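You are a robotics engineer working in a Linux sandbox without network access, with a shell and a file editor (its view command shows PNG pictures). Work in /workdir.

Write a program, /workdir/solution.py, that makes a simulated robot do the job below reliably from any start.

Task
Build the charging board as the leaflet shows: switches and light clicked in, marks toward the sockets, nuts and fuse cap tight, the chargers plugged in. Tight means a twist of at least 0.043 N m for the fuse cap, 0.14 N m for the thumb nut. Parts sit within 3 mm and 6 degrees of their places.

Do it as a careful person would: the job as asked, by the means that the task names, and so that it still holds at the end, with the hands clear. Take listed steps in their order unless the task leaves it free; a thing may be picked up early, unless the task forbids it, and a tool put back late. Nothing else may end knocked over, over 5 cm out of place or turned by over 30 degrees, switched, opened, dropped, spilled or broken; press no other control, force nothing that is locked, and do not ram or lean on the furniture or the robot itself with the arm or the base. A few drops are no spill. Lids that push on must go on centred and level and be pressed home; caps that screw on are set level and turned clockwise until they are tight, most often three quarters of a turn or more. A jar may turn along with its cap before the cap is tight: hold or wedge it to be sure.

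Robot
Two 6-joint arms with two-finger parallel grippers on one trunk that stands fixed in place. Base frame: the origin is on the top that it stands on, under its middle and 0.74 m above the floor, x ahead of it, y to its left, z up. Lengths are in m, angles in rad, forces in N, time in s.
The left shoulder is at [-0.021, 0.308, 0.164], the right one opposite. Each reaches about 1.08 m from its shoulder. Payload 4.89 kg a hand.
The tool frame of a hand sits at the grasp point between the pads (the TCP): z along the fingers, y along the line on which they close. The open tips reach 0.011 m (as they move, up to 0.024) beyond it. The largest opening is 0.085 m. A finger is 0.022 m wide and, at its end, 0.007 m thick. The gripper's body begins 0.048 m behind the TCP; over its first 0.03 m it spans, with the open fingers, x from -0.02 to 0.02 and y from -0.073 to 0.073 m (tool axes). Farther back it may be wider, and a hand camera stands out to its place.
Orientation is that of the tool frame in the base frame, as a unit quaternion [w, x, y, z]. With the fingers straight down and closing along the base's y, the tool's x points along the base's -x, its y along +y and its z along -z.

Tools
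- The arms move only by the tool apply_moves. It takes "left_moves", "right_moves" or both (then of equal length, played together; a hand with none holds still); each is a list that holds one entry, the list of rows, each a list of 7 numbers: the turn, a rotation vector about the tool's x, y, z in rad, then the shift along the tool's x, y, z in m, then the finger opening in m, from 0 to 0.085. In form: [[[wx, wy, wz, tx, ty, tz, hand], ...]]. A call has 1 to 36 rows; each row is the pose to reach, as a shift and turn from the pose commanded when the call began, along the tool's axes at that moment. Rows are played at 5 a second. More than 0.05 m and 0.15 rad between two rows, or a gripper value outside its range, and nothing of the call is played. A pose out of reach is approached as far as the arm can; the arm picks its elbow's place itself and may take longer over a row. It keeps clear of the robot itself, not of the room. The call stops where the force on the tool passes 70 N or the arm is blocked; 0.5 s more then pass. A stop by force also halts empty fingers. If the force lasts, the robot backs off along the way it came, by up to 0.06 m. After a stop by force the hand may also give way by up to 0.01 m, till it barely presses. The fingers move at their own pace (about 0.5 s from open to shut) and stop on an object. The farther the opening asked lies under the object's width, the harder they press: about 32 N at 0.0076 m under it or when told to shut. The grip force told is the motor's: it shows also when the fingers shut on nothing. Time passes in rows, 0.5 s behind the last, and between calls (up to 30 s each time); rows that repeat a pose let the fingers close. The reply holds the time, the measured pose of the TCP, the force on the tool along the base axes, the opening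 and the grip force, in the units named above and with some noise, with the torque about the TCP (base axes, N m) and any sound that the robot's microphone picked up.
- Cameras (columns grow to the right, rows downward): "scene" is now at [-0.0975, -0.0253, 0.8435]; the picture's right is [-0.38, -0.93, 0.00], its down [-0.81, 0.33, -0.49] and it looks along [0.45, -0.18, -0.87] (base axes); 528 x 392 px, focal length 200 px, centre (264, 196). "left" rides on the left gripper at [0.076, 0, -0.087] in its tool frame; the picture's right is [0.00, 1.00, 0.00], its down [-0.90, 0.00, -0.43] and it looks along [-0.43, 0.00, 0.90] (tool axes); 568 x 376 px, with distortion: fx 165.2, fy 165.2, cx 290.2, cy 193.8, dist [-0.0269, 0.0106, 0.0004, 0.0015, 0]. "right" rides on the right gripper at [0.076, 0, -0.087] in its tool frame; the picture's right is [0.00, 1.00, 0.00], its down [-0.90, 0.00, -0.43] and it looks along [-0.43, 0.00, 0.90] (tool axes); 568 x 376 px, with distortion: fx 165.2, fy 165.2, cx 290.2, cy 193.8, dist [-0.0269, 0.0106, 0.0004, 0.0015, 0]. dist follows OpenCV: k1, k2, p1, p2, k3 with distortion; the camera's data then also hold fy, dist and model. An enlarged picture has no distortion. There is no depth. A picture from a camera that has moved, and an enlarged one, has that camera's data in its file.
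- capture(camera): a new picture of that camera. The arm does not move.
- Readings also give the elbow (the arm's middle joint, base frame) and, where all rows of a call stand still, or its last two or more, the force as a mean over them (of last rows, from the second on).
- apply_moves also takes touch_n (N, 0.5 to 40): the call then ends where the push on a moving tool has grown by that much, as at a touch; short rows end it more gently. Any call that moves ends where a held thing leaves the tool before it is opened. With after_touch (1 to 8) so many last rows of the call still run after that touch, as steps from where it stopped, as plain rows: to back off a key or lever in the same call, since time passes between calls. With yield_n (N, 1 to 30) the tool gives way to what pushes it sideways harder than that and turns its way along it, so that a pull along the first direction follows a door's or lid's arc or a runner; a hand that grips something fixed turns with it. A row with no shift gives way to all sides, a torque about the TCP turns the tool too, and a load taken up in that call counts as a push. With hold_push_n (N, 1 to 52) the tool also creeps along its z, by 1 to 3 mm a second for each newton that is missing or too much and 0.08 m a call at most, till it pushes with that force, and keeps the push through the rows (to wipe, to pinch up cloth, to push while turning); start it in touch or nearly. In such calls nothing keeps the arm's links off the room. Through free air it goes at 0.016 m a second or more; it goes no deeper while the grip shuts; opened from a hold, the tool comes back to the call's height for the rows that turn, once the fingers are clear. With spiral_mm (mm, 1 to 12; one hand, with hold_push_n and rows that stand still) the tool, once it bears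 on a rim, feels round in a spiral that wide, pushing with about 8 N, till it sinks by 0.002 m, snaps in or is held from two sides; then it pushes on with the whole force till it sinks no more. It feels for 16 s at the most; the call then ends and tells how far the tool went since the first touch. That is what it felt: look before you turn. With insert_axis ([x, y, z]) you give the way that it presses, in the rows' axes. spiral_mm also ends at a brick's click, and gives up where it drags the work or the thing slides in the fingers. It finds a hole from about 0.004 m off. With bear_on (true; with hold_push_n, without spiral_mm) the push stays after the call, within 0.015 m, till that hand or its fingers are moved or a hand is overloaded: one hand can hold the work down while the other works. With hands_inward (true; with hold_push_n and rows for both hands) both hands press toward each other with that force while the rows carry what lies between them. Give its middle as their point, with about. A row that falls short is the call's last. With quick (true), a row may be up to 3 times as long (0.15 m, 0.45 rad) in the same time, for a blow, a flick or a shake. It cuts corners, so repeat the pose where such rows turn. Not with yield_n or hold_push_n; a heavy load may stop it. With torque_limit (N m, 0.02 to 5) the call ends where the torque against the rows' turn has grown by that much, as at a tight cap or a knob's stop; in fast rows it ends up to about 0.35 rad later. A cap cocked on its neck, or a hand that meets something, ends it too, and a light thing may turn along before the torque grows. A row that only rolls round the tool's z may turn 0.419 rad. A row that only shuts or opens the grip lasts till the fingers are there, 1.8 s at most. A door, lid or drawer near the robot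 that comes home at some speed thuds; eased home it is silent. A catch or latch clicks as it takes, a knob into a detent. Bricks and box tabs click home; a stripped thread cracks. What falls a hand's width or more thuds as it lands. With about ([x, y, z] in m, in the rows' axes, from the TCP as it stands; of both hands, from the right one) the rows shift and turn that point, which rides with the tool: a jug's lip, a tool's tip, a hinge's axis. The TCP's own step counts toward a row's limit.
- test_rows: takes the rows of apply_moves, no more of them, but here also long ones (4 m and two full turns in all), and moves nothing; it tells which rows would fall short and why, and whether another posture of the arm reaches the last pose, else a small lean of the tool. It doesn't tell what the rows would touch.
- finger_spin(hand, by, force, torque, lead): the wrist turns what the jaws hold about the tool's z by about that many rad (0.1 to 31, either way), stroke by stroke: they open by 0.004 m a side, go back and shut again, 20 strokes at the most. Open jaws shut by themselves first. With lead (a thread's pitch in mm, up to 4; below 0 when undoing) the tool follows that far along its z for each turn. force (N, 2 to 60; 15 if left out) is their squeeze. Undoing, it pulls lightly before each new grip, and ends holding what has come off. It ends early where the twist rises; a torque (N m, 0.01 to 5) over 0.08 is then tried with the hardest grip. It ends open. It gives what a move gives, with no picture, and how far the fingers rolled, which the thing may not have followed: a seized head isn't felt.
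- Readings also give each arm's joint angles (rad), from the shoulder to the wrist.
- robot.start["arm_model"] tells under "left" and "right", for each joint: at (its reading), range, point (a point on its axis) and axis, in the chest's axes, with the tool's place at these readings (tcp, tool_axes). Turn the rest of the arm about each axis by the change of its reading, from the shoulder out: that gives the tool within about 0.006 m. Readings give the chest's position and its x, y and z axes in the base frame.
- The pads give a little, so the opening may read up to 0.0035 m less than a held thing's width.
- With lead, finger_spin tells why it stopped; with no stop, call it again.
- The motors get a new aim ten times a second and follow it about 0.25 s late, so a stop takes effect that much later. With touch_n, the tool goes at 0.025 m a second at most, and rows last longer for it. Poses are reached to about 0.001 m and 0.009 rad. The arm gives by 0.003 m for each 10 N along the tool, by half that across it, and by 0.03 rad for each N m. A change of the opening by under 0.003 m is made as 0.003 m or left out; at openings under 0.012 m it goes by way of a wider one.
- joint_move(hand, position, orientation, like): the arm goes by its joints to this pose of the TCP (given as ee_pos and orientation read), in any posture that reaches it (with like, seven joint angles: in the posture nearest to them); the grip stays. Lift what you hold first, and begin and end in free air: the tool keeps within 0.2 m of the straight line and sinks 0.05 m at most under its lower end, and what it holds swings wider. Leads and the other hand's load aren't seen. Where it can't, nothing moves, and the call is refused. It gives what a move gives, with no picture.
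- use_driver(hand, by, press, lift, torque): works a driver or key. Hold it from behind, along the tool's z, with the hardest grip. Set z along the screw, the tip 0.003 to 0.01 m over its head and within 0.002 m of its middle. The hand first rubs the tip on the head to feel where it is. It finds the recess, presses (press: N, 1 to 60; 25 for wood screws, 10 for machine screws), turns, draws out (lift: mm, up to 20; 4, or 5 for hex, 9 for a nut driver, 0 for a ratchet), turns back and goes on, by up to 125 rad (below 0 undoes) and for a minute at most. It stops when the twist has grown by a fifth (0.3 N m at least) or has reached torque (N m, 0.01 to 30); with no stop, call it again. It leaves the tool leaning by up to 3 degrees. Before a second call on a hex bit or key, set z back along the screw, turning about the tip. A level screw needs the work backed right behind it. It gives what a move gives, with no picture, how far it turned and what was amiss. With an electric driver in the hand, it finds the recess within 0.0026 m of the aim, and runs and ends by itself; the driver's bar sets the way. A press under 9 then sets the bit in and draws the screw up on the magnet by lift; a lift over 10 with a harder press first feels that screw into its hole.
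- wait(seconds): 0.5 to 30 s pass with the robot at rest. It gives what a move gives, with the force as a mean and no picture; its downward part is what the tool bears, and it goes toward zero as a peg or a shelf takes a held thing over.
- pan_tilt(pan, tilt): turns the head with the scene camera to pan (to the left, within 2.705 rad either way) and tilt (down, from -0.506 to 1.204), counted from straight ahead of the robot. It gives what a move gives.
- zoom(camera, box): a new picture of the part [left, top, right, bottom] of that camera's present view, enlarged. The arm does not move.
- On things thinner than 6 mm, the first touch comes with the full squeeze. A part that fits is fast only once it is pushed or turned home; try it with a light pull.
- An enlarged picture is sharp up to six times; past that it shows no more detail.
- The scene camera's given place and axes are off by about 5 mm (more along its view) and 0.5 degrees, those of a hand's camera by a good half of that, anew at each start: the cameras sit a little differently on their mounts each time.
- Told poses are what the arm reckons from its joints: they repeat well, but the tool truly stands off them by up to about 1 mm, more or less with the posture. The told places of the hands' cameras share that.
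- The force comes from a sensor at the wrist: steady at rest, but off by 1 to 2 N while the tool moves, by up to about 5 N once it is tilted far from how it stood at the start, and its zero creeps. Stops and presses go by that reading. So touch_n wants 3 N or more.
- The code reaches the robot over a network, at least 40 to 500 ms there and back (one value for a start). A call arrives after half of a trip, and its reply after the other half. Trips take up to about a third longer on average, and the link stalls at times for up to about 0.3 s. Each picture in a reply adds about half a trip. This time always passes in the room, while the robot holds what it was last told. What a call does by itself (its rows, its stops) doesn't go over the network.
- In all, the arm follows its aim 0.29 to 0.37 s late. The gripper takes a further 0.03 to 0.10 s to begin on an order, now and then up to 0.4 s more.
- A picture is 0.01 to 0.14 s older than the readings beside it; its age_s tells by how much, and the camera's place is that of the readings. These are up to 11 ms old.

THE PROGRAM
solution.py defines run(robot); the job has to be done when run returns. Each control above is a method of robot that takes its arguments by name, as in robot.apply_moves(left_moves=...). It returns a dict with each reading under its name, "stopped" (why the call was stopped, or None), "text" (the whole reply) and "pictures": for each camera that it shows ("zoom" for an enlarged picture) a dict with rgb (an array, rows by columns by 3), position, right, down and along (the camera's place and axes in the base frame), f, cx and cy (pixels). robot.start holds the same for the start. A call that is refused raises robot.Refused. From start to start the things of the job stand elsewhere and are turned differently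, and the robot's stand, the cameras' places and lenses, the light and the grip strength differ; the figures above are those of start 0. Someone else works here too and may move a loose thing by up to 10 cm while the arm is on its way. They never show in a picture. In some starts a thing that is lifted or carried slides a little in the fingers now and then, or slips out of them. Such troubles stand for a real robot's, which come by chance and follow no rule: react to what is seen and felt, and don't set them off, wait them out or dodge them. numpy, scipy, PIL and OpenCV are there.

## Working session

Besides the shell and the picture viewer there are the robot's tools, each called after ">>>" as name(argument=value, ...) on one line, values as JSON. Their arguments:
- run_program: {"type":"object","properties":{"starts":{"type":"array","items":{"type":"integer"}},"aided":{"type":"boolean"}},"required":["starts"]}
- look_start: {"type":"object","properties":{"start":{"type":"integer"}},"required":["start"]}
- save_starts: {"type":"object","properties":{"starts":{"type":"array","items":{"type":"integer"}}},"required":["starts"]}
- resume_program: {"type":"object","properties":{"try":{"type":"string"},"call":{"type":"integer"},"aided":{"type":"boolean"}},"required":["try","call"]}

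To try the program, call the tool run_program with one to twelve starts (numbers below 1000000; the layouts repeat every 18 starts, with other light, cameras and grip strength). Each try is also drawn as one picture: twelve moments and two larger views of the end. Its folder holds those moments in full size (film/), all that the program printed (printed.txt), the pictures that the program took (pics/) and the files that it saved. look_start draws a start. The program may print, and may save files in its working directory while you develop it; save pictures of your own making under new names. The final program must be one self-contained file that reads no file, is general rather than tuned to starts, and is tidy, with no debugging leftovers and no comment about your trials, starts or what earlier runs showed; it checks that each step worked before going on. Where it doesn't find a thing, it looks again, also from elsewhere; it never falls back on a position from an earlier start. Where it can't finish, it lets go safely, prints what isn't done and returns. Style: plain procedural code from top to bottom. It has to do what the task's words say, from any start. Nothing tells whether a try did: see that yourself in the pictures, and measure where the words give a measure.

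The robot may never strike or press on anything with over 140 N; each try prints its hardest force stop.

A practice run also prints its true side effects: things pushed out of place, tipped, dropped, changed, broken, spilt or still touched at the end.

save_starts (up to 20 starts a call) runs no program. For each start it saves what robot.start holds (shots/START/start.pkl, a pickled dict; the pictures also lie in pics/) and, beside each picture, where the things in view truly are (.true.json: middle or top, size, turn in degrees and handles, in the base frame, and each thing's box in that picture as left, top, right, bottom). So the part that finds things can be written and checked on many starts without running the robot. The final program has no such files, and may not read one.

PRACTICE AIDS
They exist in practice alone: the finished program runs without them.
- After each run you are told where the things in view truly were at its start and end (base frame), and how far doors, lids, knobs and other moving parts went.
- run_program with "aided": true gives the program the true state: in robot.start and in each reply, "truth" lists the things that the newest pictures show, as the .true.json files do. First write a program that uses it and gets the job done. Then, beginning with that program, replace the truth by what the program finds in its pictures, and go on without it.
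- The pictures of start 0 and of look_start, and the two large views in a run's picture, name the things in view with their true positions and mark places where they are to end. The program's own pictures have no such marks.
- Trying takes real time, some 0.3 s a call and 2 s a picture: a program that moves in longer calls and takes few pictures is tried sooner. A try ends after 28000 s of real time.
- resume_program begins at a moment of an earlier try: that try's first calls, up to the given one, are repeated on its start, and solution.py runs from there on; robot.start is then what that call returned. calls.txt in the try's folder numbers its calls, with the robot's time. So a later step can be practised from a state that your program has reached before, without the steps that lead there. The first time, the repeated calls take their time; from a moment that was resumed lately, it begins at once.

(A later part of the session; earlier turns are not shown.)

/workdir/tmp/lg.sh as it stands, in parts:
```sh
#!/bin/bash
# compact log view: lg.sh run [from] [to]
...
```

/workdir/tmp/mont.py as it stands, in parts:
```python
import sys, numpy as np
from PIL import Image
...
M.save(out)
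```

View /workdir/tmp/a.png

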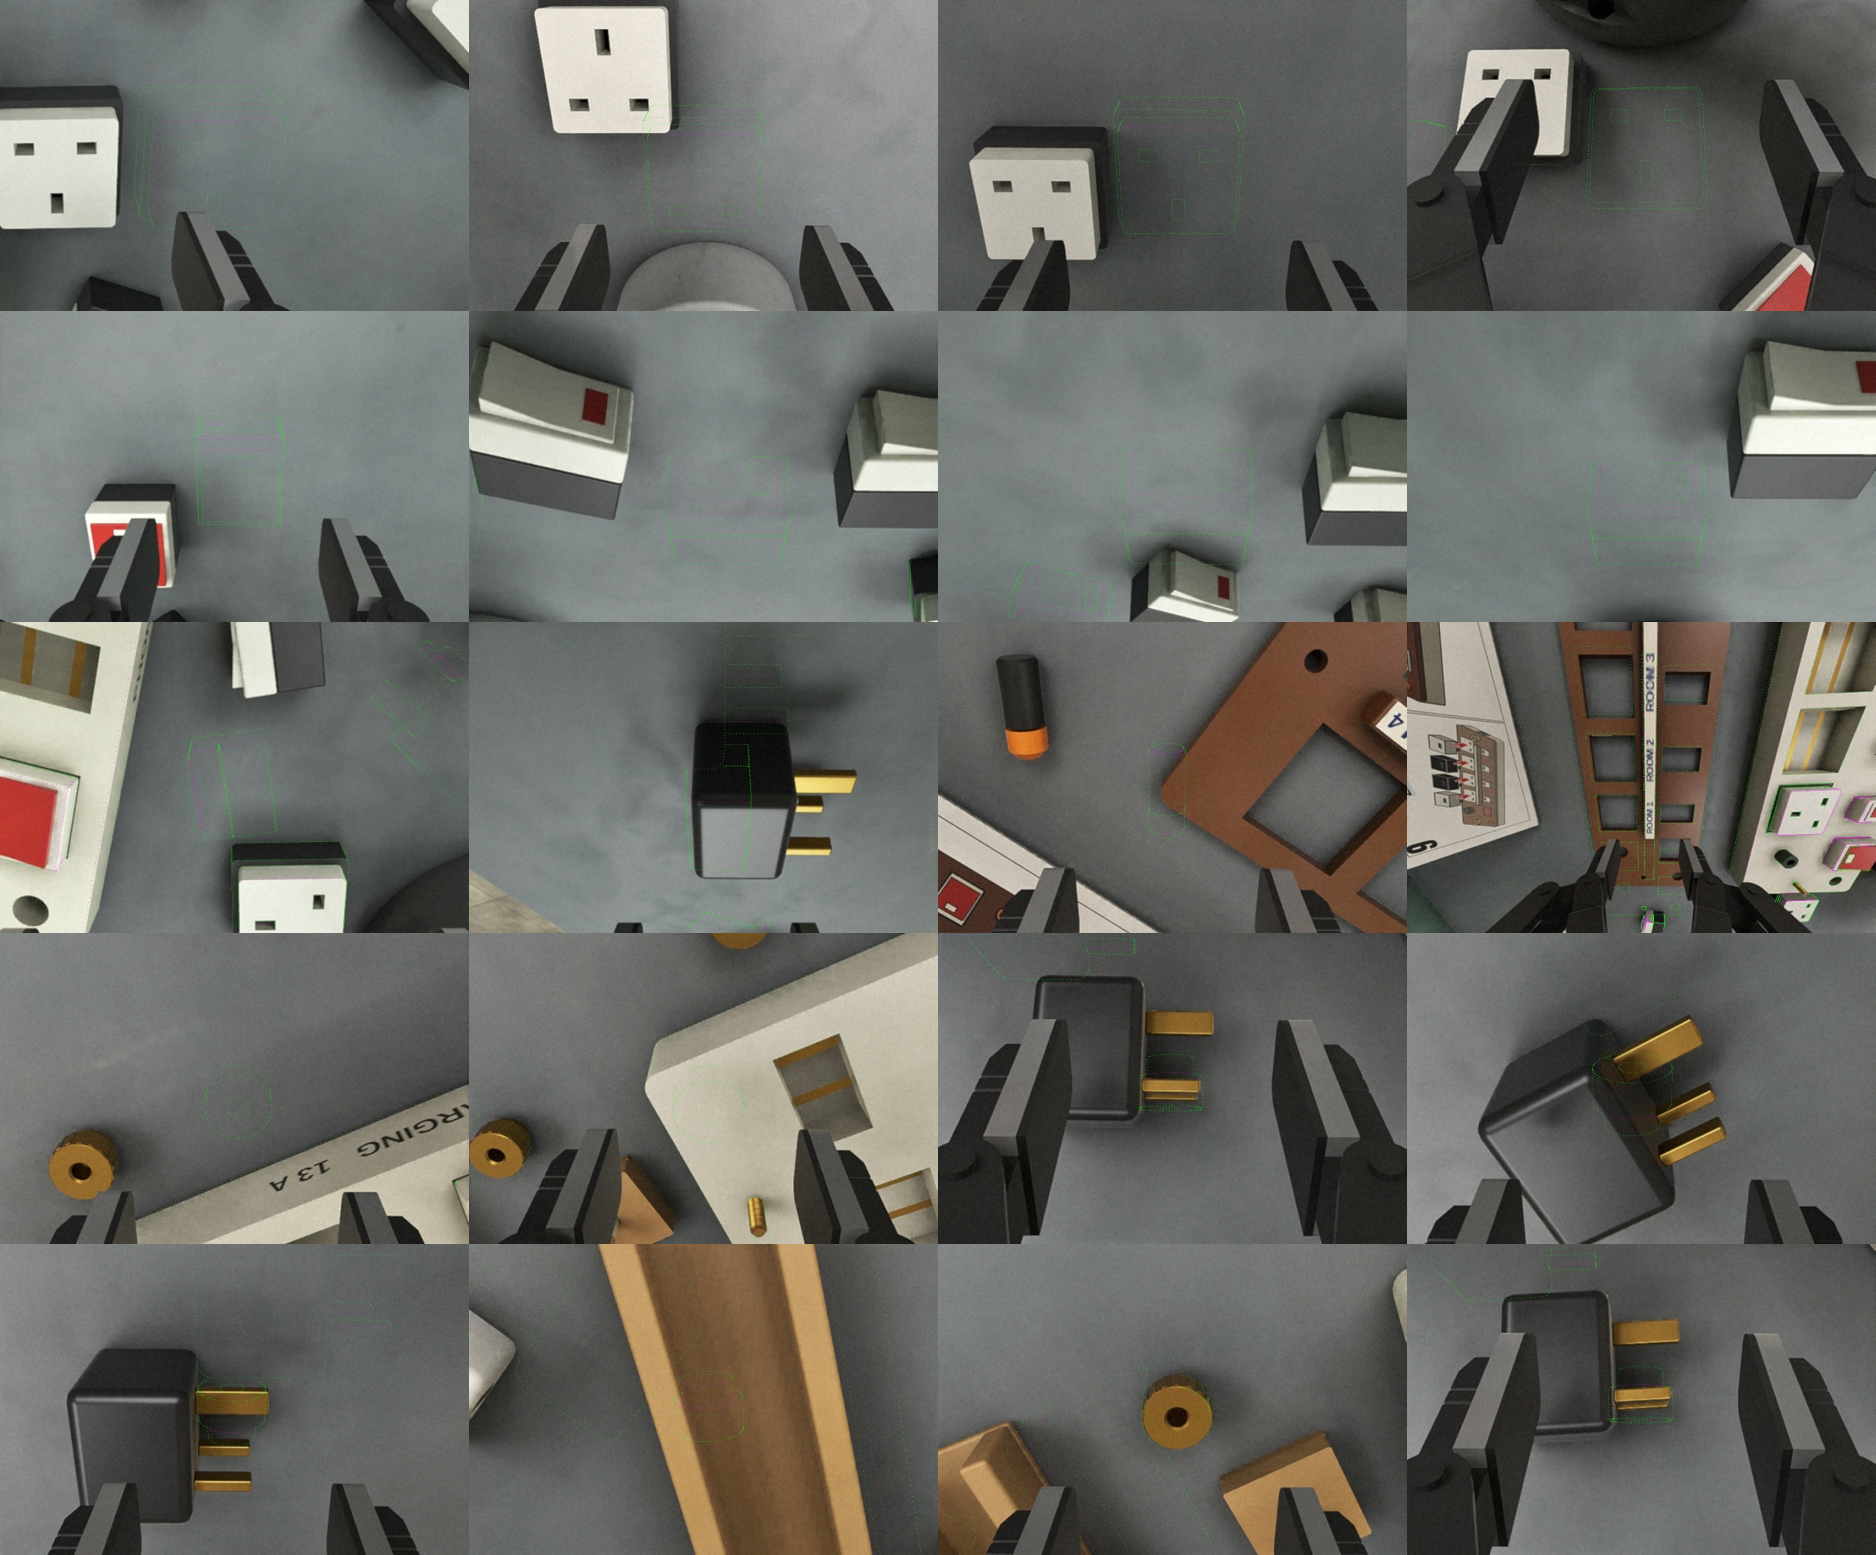

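```bash
cd /workdir && W=220 tmp/lg.sh 018_start0 1 42; ls runs/018_start0/*bundle*; python tmp/mont.py tmp/a.png 2 runs/018_start0/00*_adjust.jpg runs/018_start0/00*survey.jpg
```

```text
[1] t=1.5 pan_tilt {pan: -0.4567061962676225, tilt: 1.2} 
[3] t=7.8 l22} p=[-0.0813 0.1742 0.4998] F=[0.2, 0.1, -0.2] o=0.0853 g=0.1 
[5] t=14.4 r25} p=[-0.4131 -0.7297 0.3502] F=[0.6, 0.3, -0.1] o=0.0853 g=0.0 
 survey missing {stand: 1, fuse: 1}
 STEP 0 (socket, (-60, 33, 18), 18, 8, 0)
 CHECKPOINT 0 call 12
 plan socket [ 0.1527 -0.3493 0.015 ] 0.6s (left, [0.3, -0.56, 0.0], tilt 29, up then 1, w 50 o 66 cost 8.9)
[14] t=54.8 l20} p=[ 0.314 -0.3016 0.1824] F=[0.1, 0.0, -0.4] o=0.0853 g=0.0 
[17] t=59.7 l14} p=[ 0.4223 -0.4361 0.163 ] F=[-0.6, 0.1, 0.5] o=0.0853 g=0.1 
[20] t=64.4 l12} p=[ 0.4583 -0.3511 0.1639] F=[0.2, 0.5, 0.1] o=0.0853 g=0.1 
[23] t=68.0 l7} p=[ 0.3142 -0.2298 0.1642] F=[0.4, 0.5, -0.1] o=0.0853 g=0.0 
 PRINT socket: the views of the board do not agree
 plan socket [ 0.1955 -0.1986 0.015 ] 0.1s (left, FINAL, tilt 0, up then 1, w 44 o 60 cost 10.8)
[26] t=72.0 l5} p=[ 0.3135 -0.3 0.1795] F=[-0.1, -0.1, -0.2] o=0.0853 g=0.1 
[29] t=77.0 l14} p=[ 0.4826 -0.4016 0.1639] F=[0.0, 0.8, -0.2] o=0.0853 g=0.1 
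[32] t=82.1 l15} p=[ 0.3282 -0.3854 0.1639] F=[-0.7, -0.8, -0.4] o=0.0853 g=0.1 
[35] t=87.1 l14} p=[ 0.2453 -0.3002 0.1642] F=[-0.4, -0.8, -0.4] o=0.0853 g=0.1 
 mount left [-0.24 2.34 -5.24] rot [ 0.12 -0.11 0. ] scene [-16.44 47.57 -21.52] rot [-0. -0.23 -0.68] base [ 364.74 -343.11 -0. ] rot [ 0. 0. -44.94]
[38] t=96.7 l32} p=[ 0.1954 -0.1983 0.0924] F=[0.2, -0.5, 0.1] o=0.0603 g=0.1 
 inspect socket False at [ 0.1588 -0.158 0.015 ] up [0. 0. 1.] moved [0. 0. 0.] rot [0. 0. 0.] sup 0.00
 PRINT socket: the socket is not where it was seen
 plan socket [ 0.0115 -0.0969 0.015 ] 0.1s (right, FINAL, tilt 0, up then 1, w 44 o 60 cost 20.2)
[41] t=101.6 l11} p=[0.1636 0.011 0.3499] F=[0.2, -0.3, -0.9] o=0.0603 g=0.2 
[43] t=109.7 r33} p=[ 0.2792 -0.2582 0.1765] F=[0.5, -0.6, 0.3] o=0.0853 g=0.1 
[46] t=114.6 r14} p=[ 0.5189 -0.4295 0.1646] F=[-0.7, 0.5, -1.2] o=0.0853 g=0.1 
[49] t=119.6 r14} p=[ 0.3662 -0.4124 0.1635] F=[0.4, 0.2, 0.2] o=0.0853 g=0.1 
[52] t=124.6 r14} p=[ 0.2802 -0.3275 0.165 ] F=[-0.5, 0.2, 0.2] o=0.0853 g=0.0 
 mount right [0.09 0.06 3.32] rot [ 0.17 0.09 -0.14] scene [-16.44 47.57 -21.52] rot [-0. -0.23 -0.68] base [ 363.35 -343. -0. ] rot [ 0. 0. -45.01]
[55] t=128.7 l5} p=[0.1631 0.0114 0.5006] F=[0.3, -0.2, -0.5] o=0.0603 g=0.0 
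[57] t=137.0 r34} p=[ 0.0521 -0.1051 0.0978] F=[0.0, 0.1, 0.4] o=0.0601 g=0.0 
[58] t=138.9 r4} p=[ 0.0117 -0.0968 0.0922] F=[0.4, 0.4, 0.1] o=0.0601 g=0.0 
 inspect socket False at [ 0.0115 -0.0969 0.015 ] up [0. 0. 1.] moved [0. 0. 0.] rot [0. 0. 0.] sup 0.03
 PRINT socket: the socket is not where it was seen
 plan socket [0.3596 0.117 0.015 ] 0.1s (right, FINAL, tilt 0, up then 1, w 44 o 60 cost 8.6)
[61] t=143.0 l7} p=[-0.0297 0.1511 0.4987] F=[0.4, -0.3, -0.2] o=0.0603 g=0.0 
[63] t=147.7 r16} p=[0.36 0.1167 0.1031] F=[0.2, 0.4, 0.3] o=0.0601 g=0.0 
 inspect socket False at [0.3596 0.117 0.015 ] up [0. 0. 1.] moved [0. 0. 0.] rot [0. 0. 0.] sup 0.04
 PRINT socket: the socket is not where it was seen
 plan socket [ 0.1178 -0.3099 0.015 ] 0.7s (right, [0.18, -0.16, 0.0], tilt 46, up then 1, w 50 o 66 cost 5.0)
[66] t=153.2 r13} p=[ 0.1201 -0.3034 0.095 ] F=[0.1, 1.6, -0.4] o=0.0659 g=0.0 
 inspect socket False at [ 0.1178 -0.3099 0.015 ] up [0. 0. 1.] moved [0. 0. 0.] rot [0. 0. 0.] sup 0.03
 PRINT socket: the socket is not where it was seen
[69] t=156.5 r4} p=[ 0.1556 -0.243 0.1404] F=[1.1, 0.3, -0.5] o=0.0853 g=0.0 
 found [(socket, [0.199, -0.199, 0.015]), (socket, [0.051, -0.138, 0.015]), (socket, [0.158, -0.352, 0.015])]
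 plan socket [ 0.158 -0.3519 0.015 ] 1.2s None
 plan socket [ 0.1989 -0.199 0.015 ] 0.1s (left, FINAL, tilt 0, up then 1, w 44 o 60 cost 13.8)
[72] t=166.1 r12} p=[-0.1269 -0.209 0.5007] F=[0.3, 0.4, -0.2] o=0.0853 g=0.0 
[74] t=170.7 l16} p=[ 0.1988 -0.1987 0.1028] F=[-0.2, -0.1, 0.4] o=0.0603 g=0.1 
 inspect socket True at [ 0.1997 -0.199 0.015 ] up [0. 0. 1.] moved [0.59 0.55 0. ] rot [ 0. 0. -0.06] sup 0.91
 plan socket [ 0.1997 -0.199 0.015 ] 0.1s (left, FINAL, tilt 0, up then 1, w 44 o 60 cost 8.6)
[77] t=176.3 l6, touch_n: 5.0} p=[ 0.1995 -0.1994 0.0426] F=[-0.2, 0.3, 0.5] o=0.0603 g=0.0 
[78] t=178.5 l1} p=[ 0.1995 -0.1995 0.0429] F=[-0.2, 0.1, 0.5] o=0.044 g=31.5 
 took socket in hand [0.72 0.02 0.37] rot [ 0.01 0.05 -0.1 ] sup 0.93 TRUE d=[-0. 0.1 -0.5] z=[0.0, 0.03] tilt=0
[81] t=181.4 l11} p=[ 0.1995 -0.1993 0.1134] F=[-0.2, 0.2, 0.2] o=0.0 g=25.2 STOP stopped in row 5 (left hand): the held thing left the tool;  stopped in row 5 (left hand): the held thing left the tool; 
 PRINT socket: the left arm did not arrive: stopped in row 5 (left hand): the held thing left the tool; 
[82] t=183.0 l1} p=[ 0.1995 -0.1993 0.1134] F=[0.0, 0.0, -0.1] o=0.0564 g=0.1 
[83] t=184.7 l3} p=[ 0.199 -0.1991 0.1581] F=[-0.4, -0.2, -0.2] o=0.0568 g=0.0 
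 plan socket [ 0.158 -0.3519 0.015 ] 1.2s None
 plan socket [ 0.0514 -0.1381 0.015 ] 0.1s (left, FINAL, tilt 0, up then 1, w 44 o 60 cost 12.2)
[85] t=188.9 l7} p=[ 0.0518 -0.1385 0.1031] F=[-0.2, 0.2, -0.1] o=0.0608 g=0.1 
 inspect socket True at [ 0.0522 -0.1373 0.015 ] up [0. 0. 1.] moved [-0.83 -0.72 0. ] rot [0. 0. 0.02] sup 1.00
 plan socket [ 0.0522 -0.1373 0.015 ] 0.1s (left, FINAL, tilt 0, up then 1, w 44 o 60 cost 11.6)
[88] t=194.5 l6, touch_n: 5.0} p=[ 0.0517 -0.1377 0.0424] F=[0.1, -0.2, -0.1] o=0.0603 g=0.2 
[89] t=196.6 l1} p=[ 0.0517 -0.1377 0.0428] F=[-0.2, 0.7, 3.0] o=0.044 g=31.1 
 took socket in hand [0.11 0.02 0.26] rot [ 0.02 0.03 -0.07] sup 0.96 TRUE d=[-0.1 -0.8 -0.1] z=[0.0, 0.03] tilt=0
[92] t=203.8 l25} p=[ 0.3449 -0.2771 0.1155] F=[-0.1, 0.0, -0.6] o=0.044 g=31.3 
 sight socket in hand [-0.04 -0.01 0.03] rot [0.01 0.04 0. ] sup 0.97 carrier moved [0.67 0.7 0. ] rot [0. 0. 0.07] sup 1.00
[94] t=207.4 l4, touch_n: 5.0} p=[ 0.3448 -0.2771 0.0814] F=[0.0, -0.2, -0.5] o=0.044 g=31.5 
 sight socket in hand [-0.02 0.01 0.03] rot [0. 0. 0.01] sup 0.86 carrier moved [-0.16 0.02 0. ] rot [ 0. 0. -0.09] sup 1.00
[96] t=210.5 l4, touch_n: 4.0} p=[ 0.3452 -0.2771 0.0608] F=[-0.2, -0.1, 1.3] o=0.044 g=31.7 TOUCH row 4
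 off [ 0.16 -0.05 -0.09] rot [-0.01 -0.18 0.27]
[97] t=213.6 l10, hold_push_n: 8} p=[ 0.3455 -0.2776 0.0605] F=[-0.5, 1.4, 8.9] o=0.044 g=31.5 
 off [ 0.61 -0.23 -0.39] rot [-0.07 -0.03 0.22]
[98] t=215.9 l1} p=[ 0.3455 -0.2776 0.0605] F=[0.3, 0.0, 0.4] o=0.0489 g=0.1 
[99] t=217.5 l3} p=[ 0.3447 -0.2771 0.102 ] F=[0.1, 0.1, -0.3] o=0.0489 g=0.0 
[100] t=219.2 l3} p=[ 0.3448 -0.2771 0.1118] F=[-0.1, 0.0, -0.2] o=0.0601 g=0.1 
 proud socket 0.2 sup 0.63 TRUE d=[-0.2 0.6 -0. ] z=[0.018, 0.048] tilt=0
 STEP 1 (socket, (0, 33, 18), 18, 8, 0)
 CHECKPOINT 1 call 101
 plan socket [ 0.158 -0.3519 0.015 ] 1.1s None
[103] t=223.8 l6} p=[ 0.212 -0.3199 0.1287] F=[1.0, 1.3, 0.4] o=0.0848 g=0.0 
 inspect socket True at [ 0.1586 -0.3524 0.015 ] up [0. 0. 1.] moved [ 0.72 -0.16 0. ] rot [ 0. 0. -0.27] sup 0.80
 plan socket [ 0.1586 -0.3524 0.015 ] 1.1s None
 PRINT socket: no grip is free on the socket
 plan socket [ 0.1586 -0.3524 0.015 ] 1.1s None
[106] t=229.0 l2} p=[ 0.2116 -0.3219 0.1288] F=[1.0, 0.7, 0.3] o=0.0848 g=0.0 
 inspect socket True at [ 0.1588 -0.3526 0.015 ] up [0. 0. 1.] moved [ 0.29 -0.03 0. ] rot [ 0. 0. -0.] sup 0.80
 plan socket [ 0.1588 -0.3526 0.015 ] 1.2s None
 PRINT socket: no grip is free on the socket
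 plan socket [ 0.1588 -0.3526 0.015 ] 1.2s None
[109] t=234.4 l2} p=[ 0.2121 -0.3211 0.1287] F=[1.0, 0.9, -0.1] o=0.0848 g=0.0 
 inspect socket True at [ 0.1587 -0.3523 0.015 ] up [0. 0. 1.] moved [-0.27 0.22 0. ] rot [ 0. 0. -0.] sup 0.79
 plan socket [ 0.1587 -0.3523 0.015 ] 1.1s None
 PRINT socket: no grip is free on the socket
 plan socket [ 0.1587 -0.3523 0.015 ] 1.1s None
[112] t=239.7 l2} p=[ 0.2122 -0.321 0.1287] F=[1.1, 0.5, 0.1] o=0.0848 g=0.0 
 inspect socket True at [ 0.1586 -0.3524 0.015 ] up [0. 0. 1.] moved [-0.04 -0.17 0. ] rot [ 0. 0. -0.03] sup 0.79
 plan socket [ 0.1586 -0.3524 0.015 ] 1.1s None
 PRINT socket: no grip is free on the socket
 plan socket [ 0.1586 -0.3524 0.015 ] 1.1s None
[115] t=245.1 l2} p=[ 0.2129 -0.3215 0.1287] F=[0.8, 0.9, 0.3] o=0.0848 g=0.0 
 inspect socket True at [ 0.1585 -0.3524 0.015 ] up [0. 0. 1.] moved [-0.04 -0.05 0. ] rot [0. 0. 0.03] sup 0.82
 plan socket [ 0.1585 -0.3524 0.015 ] 1.1s None
 PRINT socket: no grip is free on the socket
 plan socket [ 0.1585 -0.3524 0.015 ] 1.1s None
[118] t=250.4 l2} p=[ 0.212 -0.3209 0.1288] F=[0.9, 1.2, 0.2] o=0.0848 g=0.0 
 inspect socket True at [ 0.1589 -0.3523 0.015 ] up [0. 0. 1.] moved [0.28 0.31 0. ] rot [0. 0. 0.02] sup 0.79
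 plan socket [ 0.1589 -0.3523 0.015 ] 1.2s None
 PRINT socket: no grip is free on the socket
 plan socket [ 0.1589 -0.3523 0.015 ] 1.2s None
[121] t=255.8 l2} p=[ 0.212 -0.321 0.1287] F=[0.9, 1.2, 0.4] o=0.0848 g=0.2 
 inspect socket True at [ 0.1589 -0.3523 0.015 ] up [0. 0. 1.] moved [-0.02 0. 0. ] rot [0. 0. 0.01] sup 0.79
 plan socket [ 0.1589 -0.3523 0.015 ] 1.1s None
 PRINT socket: no grip is free on the socket
 plan socket [ 0.1589 -0.3523 0.015 ] 1.1s None
[124] t=261.1 l2} p=[ 0.212 -0.321 0.1287] F=[1.2, 1.1, 0.4] o=0.0848 g=0.1 
 inspect socket True at [ 0.1589 -0.3523 0.015 ] up [0. 0. 1.] moved [-0. 0.03 0. ] rot [0. 0. 0.04] sup 0.79
 plan socket [ 0.1589 -0.3523 0.015 ] 1.1s None
 PRINT socket: no grip is free on the socket
 plan socket [ 0.1589 -0.3523 0.015 ] 1.1s None
[127] t=266.4 l2} p=[ 0.2121 -0.3208 0.1297] F=[1.1, 0.7, 0.4] o=0.0848 g=0.1 
 inspect socket True at [ 0.1584 -0.3525 0.015 ] up [0. 0. 1.] moved [-0.28 -0.42 0. ] rot [0. 0. 0.01] sup 0.80
 plan socket [ 0.1584 -0.3525 0.015 ] 1.1s None
 PRINT socket: no grip is free on the socket
 plan socket [ 0.1584 -0.3525 0.015 ] 1.2s None
[130] t=271.7 l2} p=[ 0.2124 -0.3222 0.1287] F=[0.6, 1.4, 0.3] o=0.0848 g=0.1 
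 inspect socket True at [ 0.1585 -0.3524 0.015 ] up [0. 0. 1.] moved [0.02 0.15 0. ] rot [ 0. 0. -0.03] sup 0.82
 plan socket [ 0.1585 -0.3524 0.015 ] 1.2s None
 PRINT socket: no grip is free on the socket
 plan socket [ 0.1585 -0.3524 0.015 ] 1.2s None
[133] t=277.2 l2} p=[ 0.2122 -0.3206 0.1286] F=[0.7, 0.8, 0.2] o=0.0848 g=0.0 
 inspect socket True at [ 0.1587 -0.3522 0.015 ] up [0. 0. 1.] moved [0.08 0.21 0. ] rot [ 0. 0. -0.04] sup 0.80
 plan socket [ 0.1587 -0.3522 0.015 ] 1.2s None
 PRINT socket: no grip is free on the socket
 plan socket [ 0.1587 -0.3522 0.015 ] 1.2s None
[136] t=282.6 l2} p=[ 0.2121 -0.3207 0.1286] F=[0.7, 1.0, 0.2] o=0.0848 g=0.0 
 inspect socket True at [ 0.1587 -0.3522 0.015 ] up [0. 0. 1.] moved [0.01 0. 0. ] rot [0. 0. 0.04] sup 0.80
 plan socket [ 0.1587 -0.3522 0.015 ] 1.2s None
 PRINT socket: no grip is free on the socket
 STEP 2 (socket, (60, 33, 18), 18, 8, 0)
 CHECKPOINT 2 call 137
 plan socket [ 0.1587 -0.3522 0.015 ] 1.2s None
[139] t=288.1 l2} p=[ 0.2115 -0.3215 0.1286] F=[0.9, 0.7, -0.2] o=0.0848 g=0.1 
 inspect socket True at [ 0.1585 -0.3524 0.015 ] up [0. 0. 1.] moved [-0.05 -0.25 0. ] rot [ 0. 0. -0.03] sup 0.80
 plan socket [ 0.1585 -0.3524 0.015 ] 1.2s None
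 PRINT socket: no grip is free on the socket
 plan socket [ 0.1585 -0.3524 0.015 ] 1.2s None
[142] t=293.5 l2} p=[ 0.2128 -0.3211 0.1295] F=[0.9, 0.8, -0.2] o=0.0848 g=0.0 
 inspect socket True at [ 0.1586 -0.3526 0.015 ] up [0. 0. 1.] moved [ 0.19 -0.14 0. ] rot [0. 0. 0.03] sup 0.80
 plan socket [ 0.1586 -0.3526 0.015 ] 1.2s None
 PRINT socket: no grip is free on the socket
 plan socket [ 0.1586 -0.3526 0.015 ] 1.2s None
[145] t=299.0 l2} p=[ 0.212 -0.3205 0.1285] F=[1.2, 0.5, -0.1] o=0.0848 g=0.1 
 inspect socket True at [ 0.1586 -0.3523 0.015 ] up [0. 0. 1.] moved [-0.17 0.24 0. ] rot [ 0. 0. -0.04] sup 0.79
 plan socket [ 0.1586 -0.3523 0.015 ] 1.2s None
 PRINT socket: no grip is free on the socket
 plan socket [ 0.1586 -0.3523 0.015 ] 1.2s None
[148] t=304.5 l2} p=[ 0.2124 -0.3218 0.1285] F=[0.6, 0.6, 0.1] o=0.0848 g=0.0 
 inspect socket True at [ 0.1585 -0.3524 0.015 ] up [0. 0. 1.] moved [-0.02 -0.13 0. ] rot [0. 0. 0.08] sup 0.81
 plan socket [ 0.1585 -0.3524 0.015 ] 1.2s None
 PRINT socket: no grip is free on the socket
 plan socket [ 0.1585 -0.3524 0.015 ] 1.2s None
[151] t=310.1 l2} p=[ 0.212 -0.3203 0.1295] F=[0.7, 0.4, 0.2] o=0.0848 g=0.1 
 inspect socket True at [ 0.1588 -0.3523 0.015 ] up [0. 0. 1.] moved [0.23 0.24 0. ] rot [ 0. 0. -0.02] sup 0.80
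 plan socket [ 0.1588 -0.3523 0.015 ] 1.2s None
 PRINT socket: no grip is free on the socket
 plan socket [ 0.1588 -0.3523 0.015 ] 1.2s None
[154] t=315.4 l2} p=[ 0.2116 -0.3215 0.1285] F=[0.5, 0.3, 0.1] o=0.0848 g=0.0 
 inspect socket True at [ 0.1587 -0.3525 0.015 ] up [0. 0. 1.] moved [-0.07 -0.18 0. ] rot [ 0. 0. -0.04] sup 0.80
 plan socket [ 0.1587 -0.3525 0.015 ] 1.2s None
 PRINT socket: no grip is free on the socket
 plan socket [ 0.1587 -0.3525 0.015 ] 1.2s None
[157] t=320.9 l2} p=[ 0.2126 -0.3211 0.1292] F=[0.8, 0.4, 0.1] o=0.0848 g=0.1 
 inspect socket True at [ 0.1583 -0.3525 0.015 ] up [0. 0. 1.] moved [-0.28 -0.21 0. ] rot [0. 0. 0.08] sup 0.83
 plan socket [ 0.1583 -0.3525 0.015 ] 1.2s None
 PRINT socket: no grip is free on the socket
 plan socket [ 0.1583 -0.3525 0.015 ] 1.2s None
[160] t=326.4 l2} p=[ 0.2117 -0.3205 0.1281] F=[1.3, 0.4, 0.0] o=0.0848 g=0.1 
 inspect socket True at [ 0.1587 -0.3525 0.015 ] up [0. 0. 1.] moved [0.27 0.2 0. ] rot [0. 0. 0.02] sup 0.79
 plan socket [ 0.1587 -0.3525 0.015 ] 1.1s None
 PRINT socket: no grip is free on the socket
 plan socket [ 0.1587 -0.3525 0.015 ] 1.1s None
[163] t=331.7 l2} p=[ 0.2125 -0.3211 0.1291] F=[0.9, 0.7, -0.2] o=0.0848 g=0.0 
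 inspect socket True at [ 0.1587 -0.3524 0.015 ] up [0. 0. 1.] moved [-0.05 0.06 0. ] rot [ 0. 0. -0.02] sup 0.82
 plan socket [ 0.1587 -0.3524 0.015 ] 1.2s None
 PRINT socket: no grip is free on the socket
 plan socket [ 0.1587 -0.3524 0.015 ] 1.2s None
[166] t=337.0 l2} p=[ 0.2121 -0.3217 0.1286] F=[0.9, 0.7, -0.1] o=0.0848 g=0.0 
 inspect socket True at [ 0.1589 -0.3523 0.015 ] up [0. 0. 1.] moved [0.1 0.2 0. ] rot [ 0. 0. -0.04] sup 0.80
 plan socket [ 0.1589 -0.3523 0.015 ] 1.2s None
 PRINT socket: no grip is free on the socket
 plan socket [ 0.1589 -0.3523 0.015 ] 1.2s None
[169] t=342.4 l2} p=[ 0.2117 -0.3207 0.1288] F=[1.1, 0.7, 0.2] o=0.0848 g=0.0 
 inspect socket True at [ 0.1587 -0.3524 0.015 ] up [0. 0. 1.] moved [-0.09 -0.19 0. ] rot [ 0. 0. -0.02] sup 0.78
 plan socket [ 0.1587 -0.3524 0.015 ] 1.1s None
 PRINT socket: no grip is free on the socket
 plan socket [ 0.1587 -0.3524 0.015 ] 1.1s None
[172] t=347.8 l2} p=[ 0.2126 -0.321 0.1285] F=[0.8, 0.7, 0.1] o=0.0848 g=0.0 
 inspect socket True at [ 0.1587 -0.3524 0.015 ] up [0. 0. 1.] moved [ 0.07 -0.01 0. ] rot [0. 0. 0.03] sup 0.83
 plan socket [ 0.1587 -0.3524 0.015 ] 1.2s None
 PRINT socket: no grip is free on the socket
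 STEP 3 (socket, (120, 33, 18), 18, 8, 0)
 CHECKPOINT 3 call 173
 plan socket [ 0.1587 -0.3524 0.015 ] 1.1s None
[175] t=353.1 l2} p=[ 0.2121 -0.3218 0.1288] F=[1.0, 0.8, 0.0] o=0.0848 g=0.1 
 inspect socket True at [ 0.1588 -0.3524 0.015 ] up [0. 0. 1.] moved [0.03 0.12 0. ] rot [ 0. 0. -0.04] sup 0.80
 plan socket [ 0.1588 -0.3524 0.015 ] 1.2s None
< truncated lines 208-1423 >
...0.6498 0.0242] 0.5s (right, [0.606, -0.509, 0.03], tilt 45, up then 1, w 44 o 60 cost 3.1)
[1252] t=2563.2 r6} p=[ 0.4586 -0.6303 0.101 ] F=[1.1, 1.0, 1.6] o=0.0601 g=0.0 
 inspect black charger True at [ 0.4517 -0.6499 0.021 ] up [1. 0. 0.] moved [-3.26 -0.34 -0.27] rot [0.3 0.36 0.12] sup 0.83
 plan black charger [ 0.4517 -0.6499 0.021 ] 0.5s (right, [0.633, -0.48, 0.03], tilt 45, up then 1, w 44 o 60 cost 3.2)
[1255] t=2569.9 r6, touch_n: 5.0} p=[ 0.4595 -0.6294 0.0272] F=[0.6, 0.8, 1.5] o=0.0601 g=0.0 
[1256] t=2572.0 r1} p=[ 0.4596 -0.6294 0.0275] F=[0.9, 1.5, 1.3] o=0.044 g=31.5 
 took black charger in hand [-0.76 -0. 0.81] rot [-0.02 -0.05 0.02] sup 0.77 
[1259] t=2578.5 r21} p=[ 0.6284 -0.4841 0.1267] F=[0.2, -0.4, 1.9] o=0.044 g=31.5 
 sight black charger in hand [ 0.22 0.01 -0.02] rot [-0.02 0.03 0. ] sup 0.83 carrier moved [0. 0. 0.] rot [0. 0. 0.] sup 0.42
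 PRINT black charger: the rack is not where it was seen
[1262] t=2584.0 r15} p=[ 0.4599 -0.63 0.1084] F=[2.2, 0.7, 1.0] o=0.044 g=31.6 
[1263] t=2588.8 r7, touch_n: 3.0} p=[ 0.458 -0.6313 0.0276] F=[1.5, 1.4, 1.6] o=0.044 g=32.2 TOUCH row 7
 off [255.83 -4.58 -9.21] rot [ 20.61 -88.24 20.81]
[1264] t=2590.3 r1} p=[ 0.458 -0.6313 0.0276] F=[1.4, 1.4, 0.8] o=0.056 g=0.2 
[1265] t=2592.0 r3} p=[ 0.4578 -0.6307 0.0724] F=[1.3, 0.3, 1.0] o=0.056 g=0.2 
 plan black charger [ 0.3215 -0.6552 0.021 ] 0.5s None
 plan black charger [ 0.4511 -0.6518 0.0208] 0.6s (right, [0.619, -0.494, 0.03], tilt 45, up then 1, w 44 o 60 cost 3.2)
[1267] t=2595.6 r5} p=[ 0.4581 -0.6323 0.0977] F=[1.2, 0.9, 1.2] o=0.0601 g=0.1 
 inspect black charger True at [ 0.4507 -0.6527 0.0208] up [ 1. -0. 0.] moved [ 0. -0.09 -0.97] rot [ 0.59 -0. 0. ] sup 0.94
 plan black charger [ 0.4507 -0.6527 0.0208] 0.5s (right, [0.606, -0.509, 0.03], tilt 45, up then 1, w 44 o 60 cost 3.2)
[1270] t=2602.2 r6, touch_n: 5.0} p=[ 0.4572 -0.6329 0.027 ] F=[1.3, 0.7, 2.0] o=0.0601 g=0.1 
[1271] t=2604.3 r1} p=[ 0.4573 -0.633 0.0273] F=[0.6, 0.2, 5.5] o=0.044 g=31.2 
 took black charger in hand [-0.15 0.19 -0.03] rot [-0. -0.01 0. ] sup 0.85 
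[1274] t=2611.4 r24} p=[ 0.6117 -0.513 0.1251] F=[0.4, 0.5, -0.3] o=0.044 g=32.1 
 sight black charger in hand [-0.02 -0.11 0.03] rot [ 0. -0.05 0.04] sup 0.83 carrier moved [0. 0. 0.] rot [0. 0. 0.] sup 0.06
 PRINT black charger: the rack is not where it was seen
[1277] t=2617.6 r18} p=[ 0.4574 -0.6332 0.108 ] F=[2.1, 0.8, 0.9] o=0.044 g=31.7 
[1278] t=2622.4 r7, touch_n: 3.0} p=[ 0.4584 -0.6338 0.0277] F=[1.8, 0.4, 2.8] o=0.044 g=31.6 TOUCH row 7
 off [ -3.65 -216.48 -8.75] rot [-49.17 -80.02 -49.19]
[1279] t=2623.9 r1} p=[ 0.4584 -0.6337 0.0277] F=[1.5, 0.9, 1.1] o=0.056 g=0.1 
[1280] t=2625.5 r3} p=[ 0.4581 -0.6336 0.0728] F=[1.6, 0.9, 0.6] o=0.056 g=0.2 
 plan black charger [ 0.3215 -0.6552 0.021 ] 0.5s None
 plan black charger [ 0.452 -0.6536 0.0212] 0.6s (right, [0.606, -0.509, 0.03], tilt 45, up then 1, w 44 o 60 cost 3.0)
[1282] t=2629.2 r5} p=[ 0.4583 -0.6336 0.0979] F=[1.4, 0.8, 1.2] o=0.0601 g=0.0 
 inspect black charger True at [ 0.4511 -0.6547 0.0212] up [ 1. 0. -0.] moved [-0. -0.41 -1.26] rot [ 0.58 0. -0. ] sup 0.92
 plan black charger [ 0.4511 -0.6547 0.0212] 0.6s (right, [0.606, -0.509, 0.03], tilt 45, up then 1, w 44 o 60 cost 3.1)
[1285] t=2635.9 r6, touch_n: 5.0} p=[ 0.4585 -0.635 0.0271] F=[1.6, 0.6, 1.8] o=0.0601 g=0.1 
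[1286] t=2638.0 r1} p=[ 0.4586 -0.635 0.0274] F=[1.6, 1.0, 2.2] o=0.044 g=31.8 
 took black charger in hand [ 0.02 0.07 -0.1 ] rot [-0.01 -0. -0.02] sup 0.88 
[1289] t=2645.1 r24} p=[ 0.6114 -0.5131 0.126 ] F=[-0.2, -0.4, -0.4] o=0.044 g=31.5 
 sight black charger in hand [0.18 0.04 0.01] rot [ 0. -0.01 -0.08] sup 0.94 carrier moved [0. 0. 0.] rot [0. 0. 0.] sup 0.07
 PRINT black charger: the rack is not where it was seen
[1292] t=2651.3 r17} p=[ 0.4582 -0.6352 0.1076] F=[1.9, 0.1, 0.6] o=0.044 g=31.6 
[1293] t=2656.1 r7, touch_n: 3.0} p=[ 0.4577 -0.6359 0.0274] F=[1.2, 0.9, 2.6] o=0.044 g=31.7 TOUCH row 7
 off [ -2.67 -218.09 -9.23] rot [-49.05 -80.15 -48.88]
[1294] t=2657.5 r1} p=[ 0.4577 -0.6359 0.0273] F=[1.1, 1.0, 2.0] o=0.056 g=0.1 
[1295] t=2659.2 r3} p=[ 0.4575 -0.6357 0.072 ] F=[1.1, 0.3, 1.1] o=0.056 g=0.0 
 plan black charger [ 0.3215 -0.6552 0.021 ] 0.5s None
 plan black charger [ 0.4515 -0.6554 0.0208] 0.6s (right, [0.606, -0.509, 0.03], tilt 45, up then 1, w 44 o 60 cost 3.2)
[1297] t=2662.8 r5} p=[ 0.4575 -0.6359 0.0978] F=[1.8, 0.8, 1.1] o=0.0601 g=0.2 
 inspect black charger True at [ 0.4508 -0.6565 0.0208] up [ 1. -0. -0.] moved [-0. -0.35 -1.21] rot [ 0.32 -0. -0. ] sup 0.93
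 plan black charger [ 0.4508 -0.6565 0.0208] 0.6s (right, [0.606, -0.509, 0.03], tilt 45, up then 1, w 44 o 60 cost 3.1)
[1300] t=2669.5 r6, touch_n: 5.0} p=[ 0.458 -0.6363 0.0264] F=[1.3, 0.4, 1.5] o=0.0601 g=0.1 
[1301] t=2671.6 r1} p=[ 0.4581 -0.6364 0.0267] F=[0.9, 0.6, 1.0] o=0.044 g=31.7 
 took black charger in hand [-0.73 0.03 0.06] rot [-0.01 -0.04 -0.02] sup 0.85 
[1304] t=2678.7 r24} p=[ 0.6107 -0.5124 0.1264] F=[-1.0, -0.4, -0.9] o=0.044 g=31.5 
 sight black charger in hand [0.22 0.06 0.02] rot [-0.01 -0.03 -0.08] sup 0.93 carrier moved [0. 0. 0.] rot [0. 0. 0.] sup 0.07
 PRINT black charger: the rack is not where it was seen
[1307] t=2684.7 r17} p=[ 0.4574 -0.6367 0.1071] F=[2.0, 0.4, 1.3] o=0.044 g=31.8 
[1308] t=2689.8 r7, touch_n: 3.0} p=[ 0.4573 -0.6373 0.0266] F=[2.3, 0.8, 2.0] o=0.044 g=31.3 TOUCH row 7
 off [ -1.48 -219.8 -9.64] rot [-48.59 -80.43 -48.6 ]
[1309] t=2691.2 r1} p=[ 0.4573 -0.6373 0.0266] F=[2.2, 0.9, 1.4] o=0.056 g=0.0 
[1310] t=2692.9 r3} p=[ 0.4572 -0.6372 0.072 ] F=[0.9, 0.7, 1.2] o=0.056 g=0.0 
 plan black charger [ 0.3215 -0.6552 0.021 ] 0.5s None
 plan black charger [ 0.4511 -0.6575 0.0203] 0.6s (right, [0.606, -0.509, 0.03], tilt 45, up then 1, w 44 o 60 cost 3.2)
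[1312] t=2696.4 r5} p=[ 0.4567 -0.638 0.0971] F=[1.1, 0.9, 1.6] o=0.0601 g=0.2 
 inspect black charger True at [ 0.4507 -0.6574 0.021 ] up [1. 0. 0.] moved [ 0.64 -0.41 -0.03] rot [0.41 0.21 0.14] sup 0.90
 plan black charger [ 0.4507 -0.6574 0.021 ] 0.6s (right, [0.606, -0.509, 0.03], tilt 45, up then 1, w 44 o 60 cost 3.1)
[1315] t=2703.1 r6, touch_n: 5.0} p=[ 0.4578 -0.6372 0.0267] F=[1.8, 0.6, 1.1] o=0.0601 g=0.1 
[1316] t=2705.2 r1} p=[ 0.4578 -0.6372 0.0267] F=[1.4, 0.5, 1.4] o=0.044 g=31.5 
 took black charger in hand [-0.84 0.01 -0.19] rot [-0.01 0.01 0.01] sup 0.82 
[1319] t=2712.3 r24} p=[ 0.6104 -0.5125 0.1272] F=[-0.1, 0.4, 0.0] o=0.044 g=31.4 
 sight black charger in hand [ 0.19 0.01 -0.01] rot [ 0.02 0.03 -0.09] sup 0.91 carrier moved [0. 0. 0.] rot [0. 0. 0.] sup 0.05
 PRINT black charger: the rack is not where it was seen
[1322] t=2718.3 r17} p=[ 0.4574 -0.6372 0.1082] F=[1.3, 0.7, 0.1] o=0.044 g=31.5 
[1323] t=2723.1 r7, touch_n: 3.0} p=[ 0.4569 -0.6373 0.0266] F=[1.2, 0.5, 2.3] o=0.044 g=31.4 TOUCH row 7
 off [ -1.82 -220.01 -9.4 ] rot [-48.53 -80.19 -48.35]
[1324] t=2724.6 r1} p=[ 0.4569 -0.6372 0.0265] F=[1.9, 0.7, 1.6] o=0.056 g=0.2 
[1325] t=2726.2 r3} p=[ 0.4569 -0.6372 0.0722] F=[1.3, 0.4, 0.4] o=0.056 g=0.1 
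 plan black charger [ 0.3215 -0.6552 0.021 ] 0.5s None
 plan black charger [ 0.4507 -0.6574 0.0206] 0.6s (right, [0.606, -0.509, 0.03], tilt 45, up then 1, w 44 o 60 cost 3.0)
[1327] t=2729.8 r5} p=[ 0.4568 -0.6371 0.0969] F=[1.0, 0.2, 1.7] o=0.0601 g=0.1 
 inspect black charger True at [ 0.4502 -0.6581 0.021 ] up [1. 0. 0.] moved [ 0.4 -0.15 -0.87] rot [ 0.73 0.02 -0.12] sup 0.97
 plan black charger [ 0.4502 -0.6581 0.021 ] 0.6s (right, [0.606, -0.509, 0.03], tilt 45, up then 1, w 44 o 60 cost 3.1)
[1330] t=2736.4 r6, touch_n: 5.0} p=[ 0.4566 -0.6383 0.0268] F=[1.6, 0.5, 2.0] o=0.0601 g=0.0 
[1331] t=2738.5 r1} p=[ 0.4567 -0.6383 0.0271] F=[1.4, 0.9, 2.2] o=0.044 g=31.5 
 took black charger in hand [-0.15 0.07 -0.23] rot [-0. 0.01 -0.01] sup 0.89 
[1334] t=2745.7 r24} p=[ 0.6115 -0.5136 0.1263] F=[-1.0, 0.5, -0.2] o=0.044 g=32.0 
 sight black charger in hand [0.22 0.01 0.01] rot [ 0.01 -0.02 -0.06] sup 0.96 carrier moved [0. 0. 0.] rot [0. 0. 0.] sup 0.07
 PRINT black charger: the rack is not where it was seen
[1337] t=2751.7 r17} p=[ 0.4565 -0.638 0.1076] F=[2.1, 0.6, 1.3] o=0.044 g=31.5 
[1338] t=2756.5 r7, touch_n: 3.0} p=[ 0.4564 -0.6385 0.0271] F=[1.6, 0.2, 2.3] o=0.044 g=31.2 TOUCH row 7
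 off [ -1.13 -220.52 -9.37] rot [-47.72 -80.66 -47.85]
[1339] t=2758.0 r1} p=[ 0.4564 -0.6385 0.0271] F=[1.3, -0.1, 1.9] o=0.056 g=0.1 
[1340] t=2759.6 r3} p=[ 0.4565 -0.6385 0.0722] F=[1.3, 1.2, 0.6] o=0.056 g=0.1 
 STEP 18 (white charger, (120, 33, 48), 22, 30, 0)
 CHECKPOINT 18 call 1340
[1342] t=2763.6 r12} p=[ 0.2822 -0.4457 0.1403] F=[0.4, -0.5, 0.2] o=0.0848 g=0.1 
 found []
[1345] t=2769.7 r11} p=[ 0.6411 -0.6834 0.1591] F=[0.3, 1.1, 1.1] o=0.0848 g=0.0 
 found [(white charger, [0.64, -0.684, 0.021])]
 plan white charger [ 0.6401 -0.6836 0.021 ] 0.6s (right, [0.62, -0.494, 0.03], tilt 45, up then 1, w 44 o 60 cost 3.6)
[1348] t=2776.9 r8} p=[ 0.644 -0.6625 0.0979] F=[1.2, 0.6, 1.4] o=0.0601 g=0.1 
 inspect white charger False at [ 0.6401 -0.6836 0.021 ] up [1. 0. 0.] moved [0. 0. 0.] rot [0. 0. 0.] sup 0.64
 PRINT white charger: the white charger is not where it was seen
[1351] t=2780.4 r4} p=[ 0.6407 -0.6063 0.1401] F=[1.4, 0.8, 1.3] o=0.0848 g=0.0 
 found [(white charger, [0.64, -0.684, 0.021])]
 plan white charger [ 0.6396 -0.6842 0.021 ] 0.6s (right, [0.62, -0.494, 0.03], tilt 45, up then 1, w 44 o 60 cost 3.0)
[1354] t=2786.1 r4} p=[ 0.6437 -0.6633 0.0974] F=[1.6, 1.3, 1.5] o=0.0601 g=0.0 
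 inspect white charger False at [ 0.6396 -0.6842 0.021 ] up [1. 0. 0.] moved [0. 0. 0.] rot [0. 0. 0.] sup 0.81
 PRINT white charger: the white charger is not where it was seen
[1357] t=2789.7 r4} p=[ 0.6411 -0.607 0.1403] F=[2.1, -0.8, 2.0] o=0.0848 g=0.1 
 found [(white charger, [0.64, -0.684, 0.021])]
 plan white charger [ 0.64 -0.6842 0.021 ] 0.5s (right, [0.62, -0.494, 0.03], tilt 45, up then 1, w 44 o 60 cost 3.0)
[1360] t=2795.3 r4} p=[ 0.6433 -0.663 0.0974] F=[1.5, 1.1, 1.5] o=0.0601 g=0.1 
 inspect white charger False at [ 0.64 -0.6842 0.021 ] up [1. 0. 0.] moved [0. 0. 0.] rot [0. 0. 0.] sup 0.89
 PRINT white charger: the white charger is not where it was seen
[1363] t=2798.9 r4} p=[ 0.6407 -0.6068 0.1398] F=[1.8, -0.3, 2.1] o=0.0848 g=0.1 
 found [(white charger, [0.64, -0.685, 0.021])]
 plan white charger [ 0.6401 -0.6845 0.021 ] 0.5s (right, [0.62, -0.494, 0.03], tilt 45, up then 1, w 44 o 60 cost 3.0)
[1366] t=2804.5 r4} p=[ 0.6438 -0.6628 0.0971] F=[1.7, 0.3, 1.9] o=0.0601 g=0.1 
 inspect white charger False at [ 0.6401 -0.6845 0.021 ] up [1. 0. 0.] moved [0. 0. 0.] rot [0. 0. 0.] sup 0.66
 PRINT white charger: the white charger is not where it was seen
[1369] t=2808.0 r4} p=[ 0.641 -0.608 0.1401] F=[1.3, -0.3, 1.6] o=0.0848 g=0.0 
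 found [(white charger, [0.64, -0.684, 0.021])]
 plan white charger [ 0.64 -0.6842 0.021 ] 0.5s (right, [0.62, -0.494, 0.03], tilt 45, up then 1, w 44 o 60 cost 3.0)
[1372] t=2813.7 r4} p=[ 0.6432 -0.663 0.0969] F=[2.3, 0.9, 2.1] o=0.0601 g=0.1 
 inspect white charger False at [ 0.64 -0.6842 0.021 ] up [1. 0. 0.] moved [0. 0. 0.] rot [0. 0. 0.] sup 0.91
 PRINT white charger: the white charger is not where it was seen
[1375] t=2817.2 r4} p=[ 0.641 -0.6074 0.1407] F=[1.3, -0.1, 1.8] o=0.0848 g=0.1 
 found [(white charger, [0.64, -0.684, 0.021])]
 plan white charger [ 0.64 -0.6842 0.021 ] 0.5s (right, [0.62, -0.494, 0.03], tilt 45, up then 1, w 44 o 60 cost 3.0)
[1378] t=2823.0 r4} p=[ 0.6435 -0.6626 0.0972] F=[1.8, 1.1, 1.4] o=0.0601 g=0.1 
 inspect white charger False at [ 0.64 -0.6842 0.021 ] up [1. 0. 0.] moved [0. 0. 0.] rot [0. 0. 0.] sup 0.90
 PRINT white charger: the white charger is not where it was seen
[1381] t=2826.5 r4} p=[ 0.6414 -0.6078 0.1396] F=[1.3, 0.0, 1.0] o=0.0848 g=0.0 
 found [(white charger, [0.64, -0.684, 0.021])]
 plan white charger [ 0.6401 -0.684 0.021 ] 0.5s (right, [0.62, -0.494, 0.03], tilt 45, up then 1, w 44 o 60 cost 3.0)
[1384] t=2832.0 r4} p=[ 0.6439 -0.6631 0.0979] F=[1.7, 1.0, 1.9] o=0.0601 g=0.1 
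 inspect white charger False at [ 0.6401 -0.684 0.021 ] up [1. 0. 0.] moved [0. 0. 0.] rot [0. 0. 0.] sup 0.80
 PRINT white charger: the white charger is not where it was seen
[1387] t=2835.4 r4} p=[ 0.6399 -0.6067 0.1398] F=[1.4, 0.3, 1.4] o=0.0848 g=0.1 
 found [(white charger, [0.64, -0.685, 0.021])]
 plan white charger [ 0.6398 -0.6846 0.021 ] 0.5s (right, [0.62, -0.494, 0.03], tilt 45, up then 1, w 44 o 60 cost 3.0)
[1390] t=2841.2 r4} p=[ 0.6439 -0.6634 0.0965] F=[1.9, 2.0, 1.2] o=0.0601 g=0.0 
 inspect white charger False at [ 0.6398 -0.6846 0.021 ] up [1. 0. 0.] moved [0. 0. 0.] rot [0. 0. 0.] sup 0.71
 PRINT white charger: the white charger is not where it was seen
[1393] t=2844.7 r4} p=[ 0.6406 -0.6068 0.1397] F=[1.4, -0.1, 1.1] o=0.0848 g=0.0 
 found [(white charger, [0.64, -0.684, 0.021])]
 plan white charger [ 0.6398 -0.6844 0.021 ] 0.5s (right, [0.62, -0.494, 0.03], tilt 45, up then 1, w 44 o 60 cost 3.0)
[1396] t=2850.3 r4} p=[ 0.6446 -0.6638 0.0976] F=[1.9, 1.0, 2.0] o=0.0601 g=0.1 
 inspect white charger False at [ 0.6398 -0.6844 0.021 ] up [1. 0. 0.] moved [0. 0. 0.] rot [0. 0. 0.] sup 0.79
 PRINT white charger: the white charger is not where it was seen
[1399] t=2853.8 r4} p=[ 0.6399 -0.6075 0.1399] F=[1.0, 0.2, 1.3] o=0.0848 g=0.0 
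 found [(white charger, [0.64, -0.685, 0.021])]
 plan white charger [ 0.6398 -0.6847 0.021 ] 0.5s (right, [0.62, -0.494, 0.03], tilt 45, up then 1, w 44 o 60 cost 3.0)
[1402] t=2859.3 r4} p=[ 0.6434 -0.6637 0.0964] F=[2.5, 0.6, 1.6] o=0.0601 g=0.2 
 inspect white charger False at [ 0.6398 -0.6847 0.021 ] up [1. 0. 0.] moved [0. 0. 0.] rot [0. 0. 0.] sup 0.63
 PRINT white charger: the white charger is not where it was seen
[1405] t=2862.9 r4} p=[ 0.6404 -0.6075 0.1402] F=[1.0, 1.4, 1.9] o=0.0848 g=0.0 
 found [(white charger, [0.64, -0.684, 0.021])]
 plan white charger [ 0.6398 -0.6841 0.021 ] 0.5s (right, [0.62, -0.494, 0.03], tilt 45, up then 1, w 44 o 60 cost 3.0)
[1408] t=2868.8 r4} p=[ 0.6438 -0.6637 0.0971] F=[1.9, 1.3, 1.5] o=0.0601 g=0.1 
 inspect white charger False at [ 0.6398 -0.6841 0.021 ] up [1. 0. 0.] moved [0. 0. 0.] rot [0. 0. 0.] sup 0.75
 PRINT white charger: the white charger is not where it was seen
[1411] t=2872.3 r4} p=[ 0.6404 -0.6072 0.14 ] F=[1.2, -0.7, 1.8] o=0.0848 g=0.1 
 found [(white charger, [0.64, -0.685, 0.021])]
 plan white charger [ 0.64 -0.6847 0.021 ] 0.5s (right, [0.62, -0.494, 0.03], tilt 45, up then 1, w 44 o 60 cost 3.0)
[1414] t=2877.7 r4} p=[ 0.6446 -0.663 0.0972] F=[1.4, 1.1, 2.0] o=0.0601 g=0.0 
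 inspect white charger False at [ 0.64 -0.6847 0.021 ] up [1. 0. 0.] moved [0. 0. 0.] rot [0. 0. 0.] sup 0.70
 PRINT white charger: the white charger is not where it was seen
[1417] t=2881.4 l5} p=[0.3104 0.2855 0.3495] F=[1.4, -2.9, -1.6] o=0.0848 g=0.1 
[1419] t=2884.7 r8} p=[ 0.7566 -0.5696 0.3498] F=[-0.3, 0.3, 1.6] o=0.0601 g=0.1 
runs/018_start0/0024_bundle.pkl
runs/018_start0/0036_bundle.pkl
runs/018_start0/0053_bundle.pkl
```

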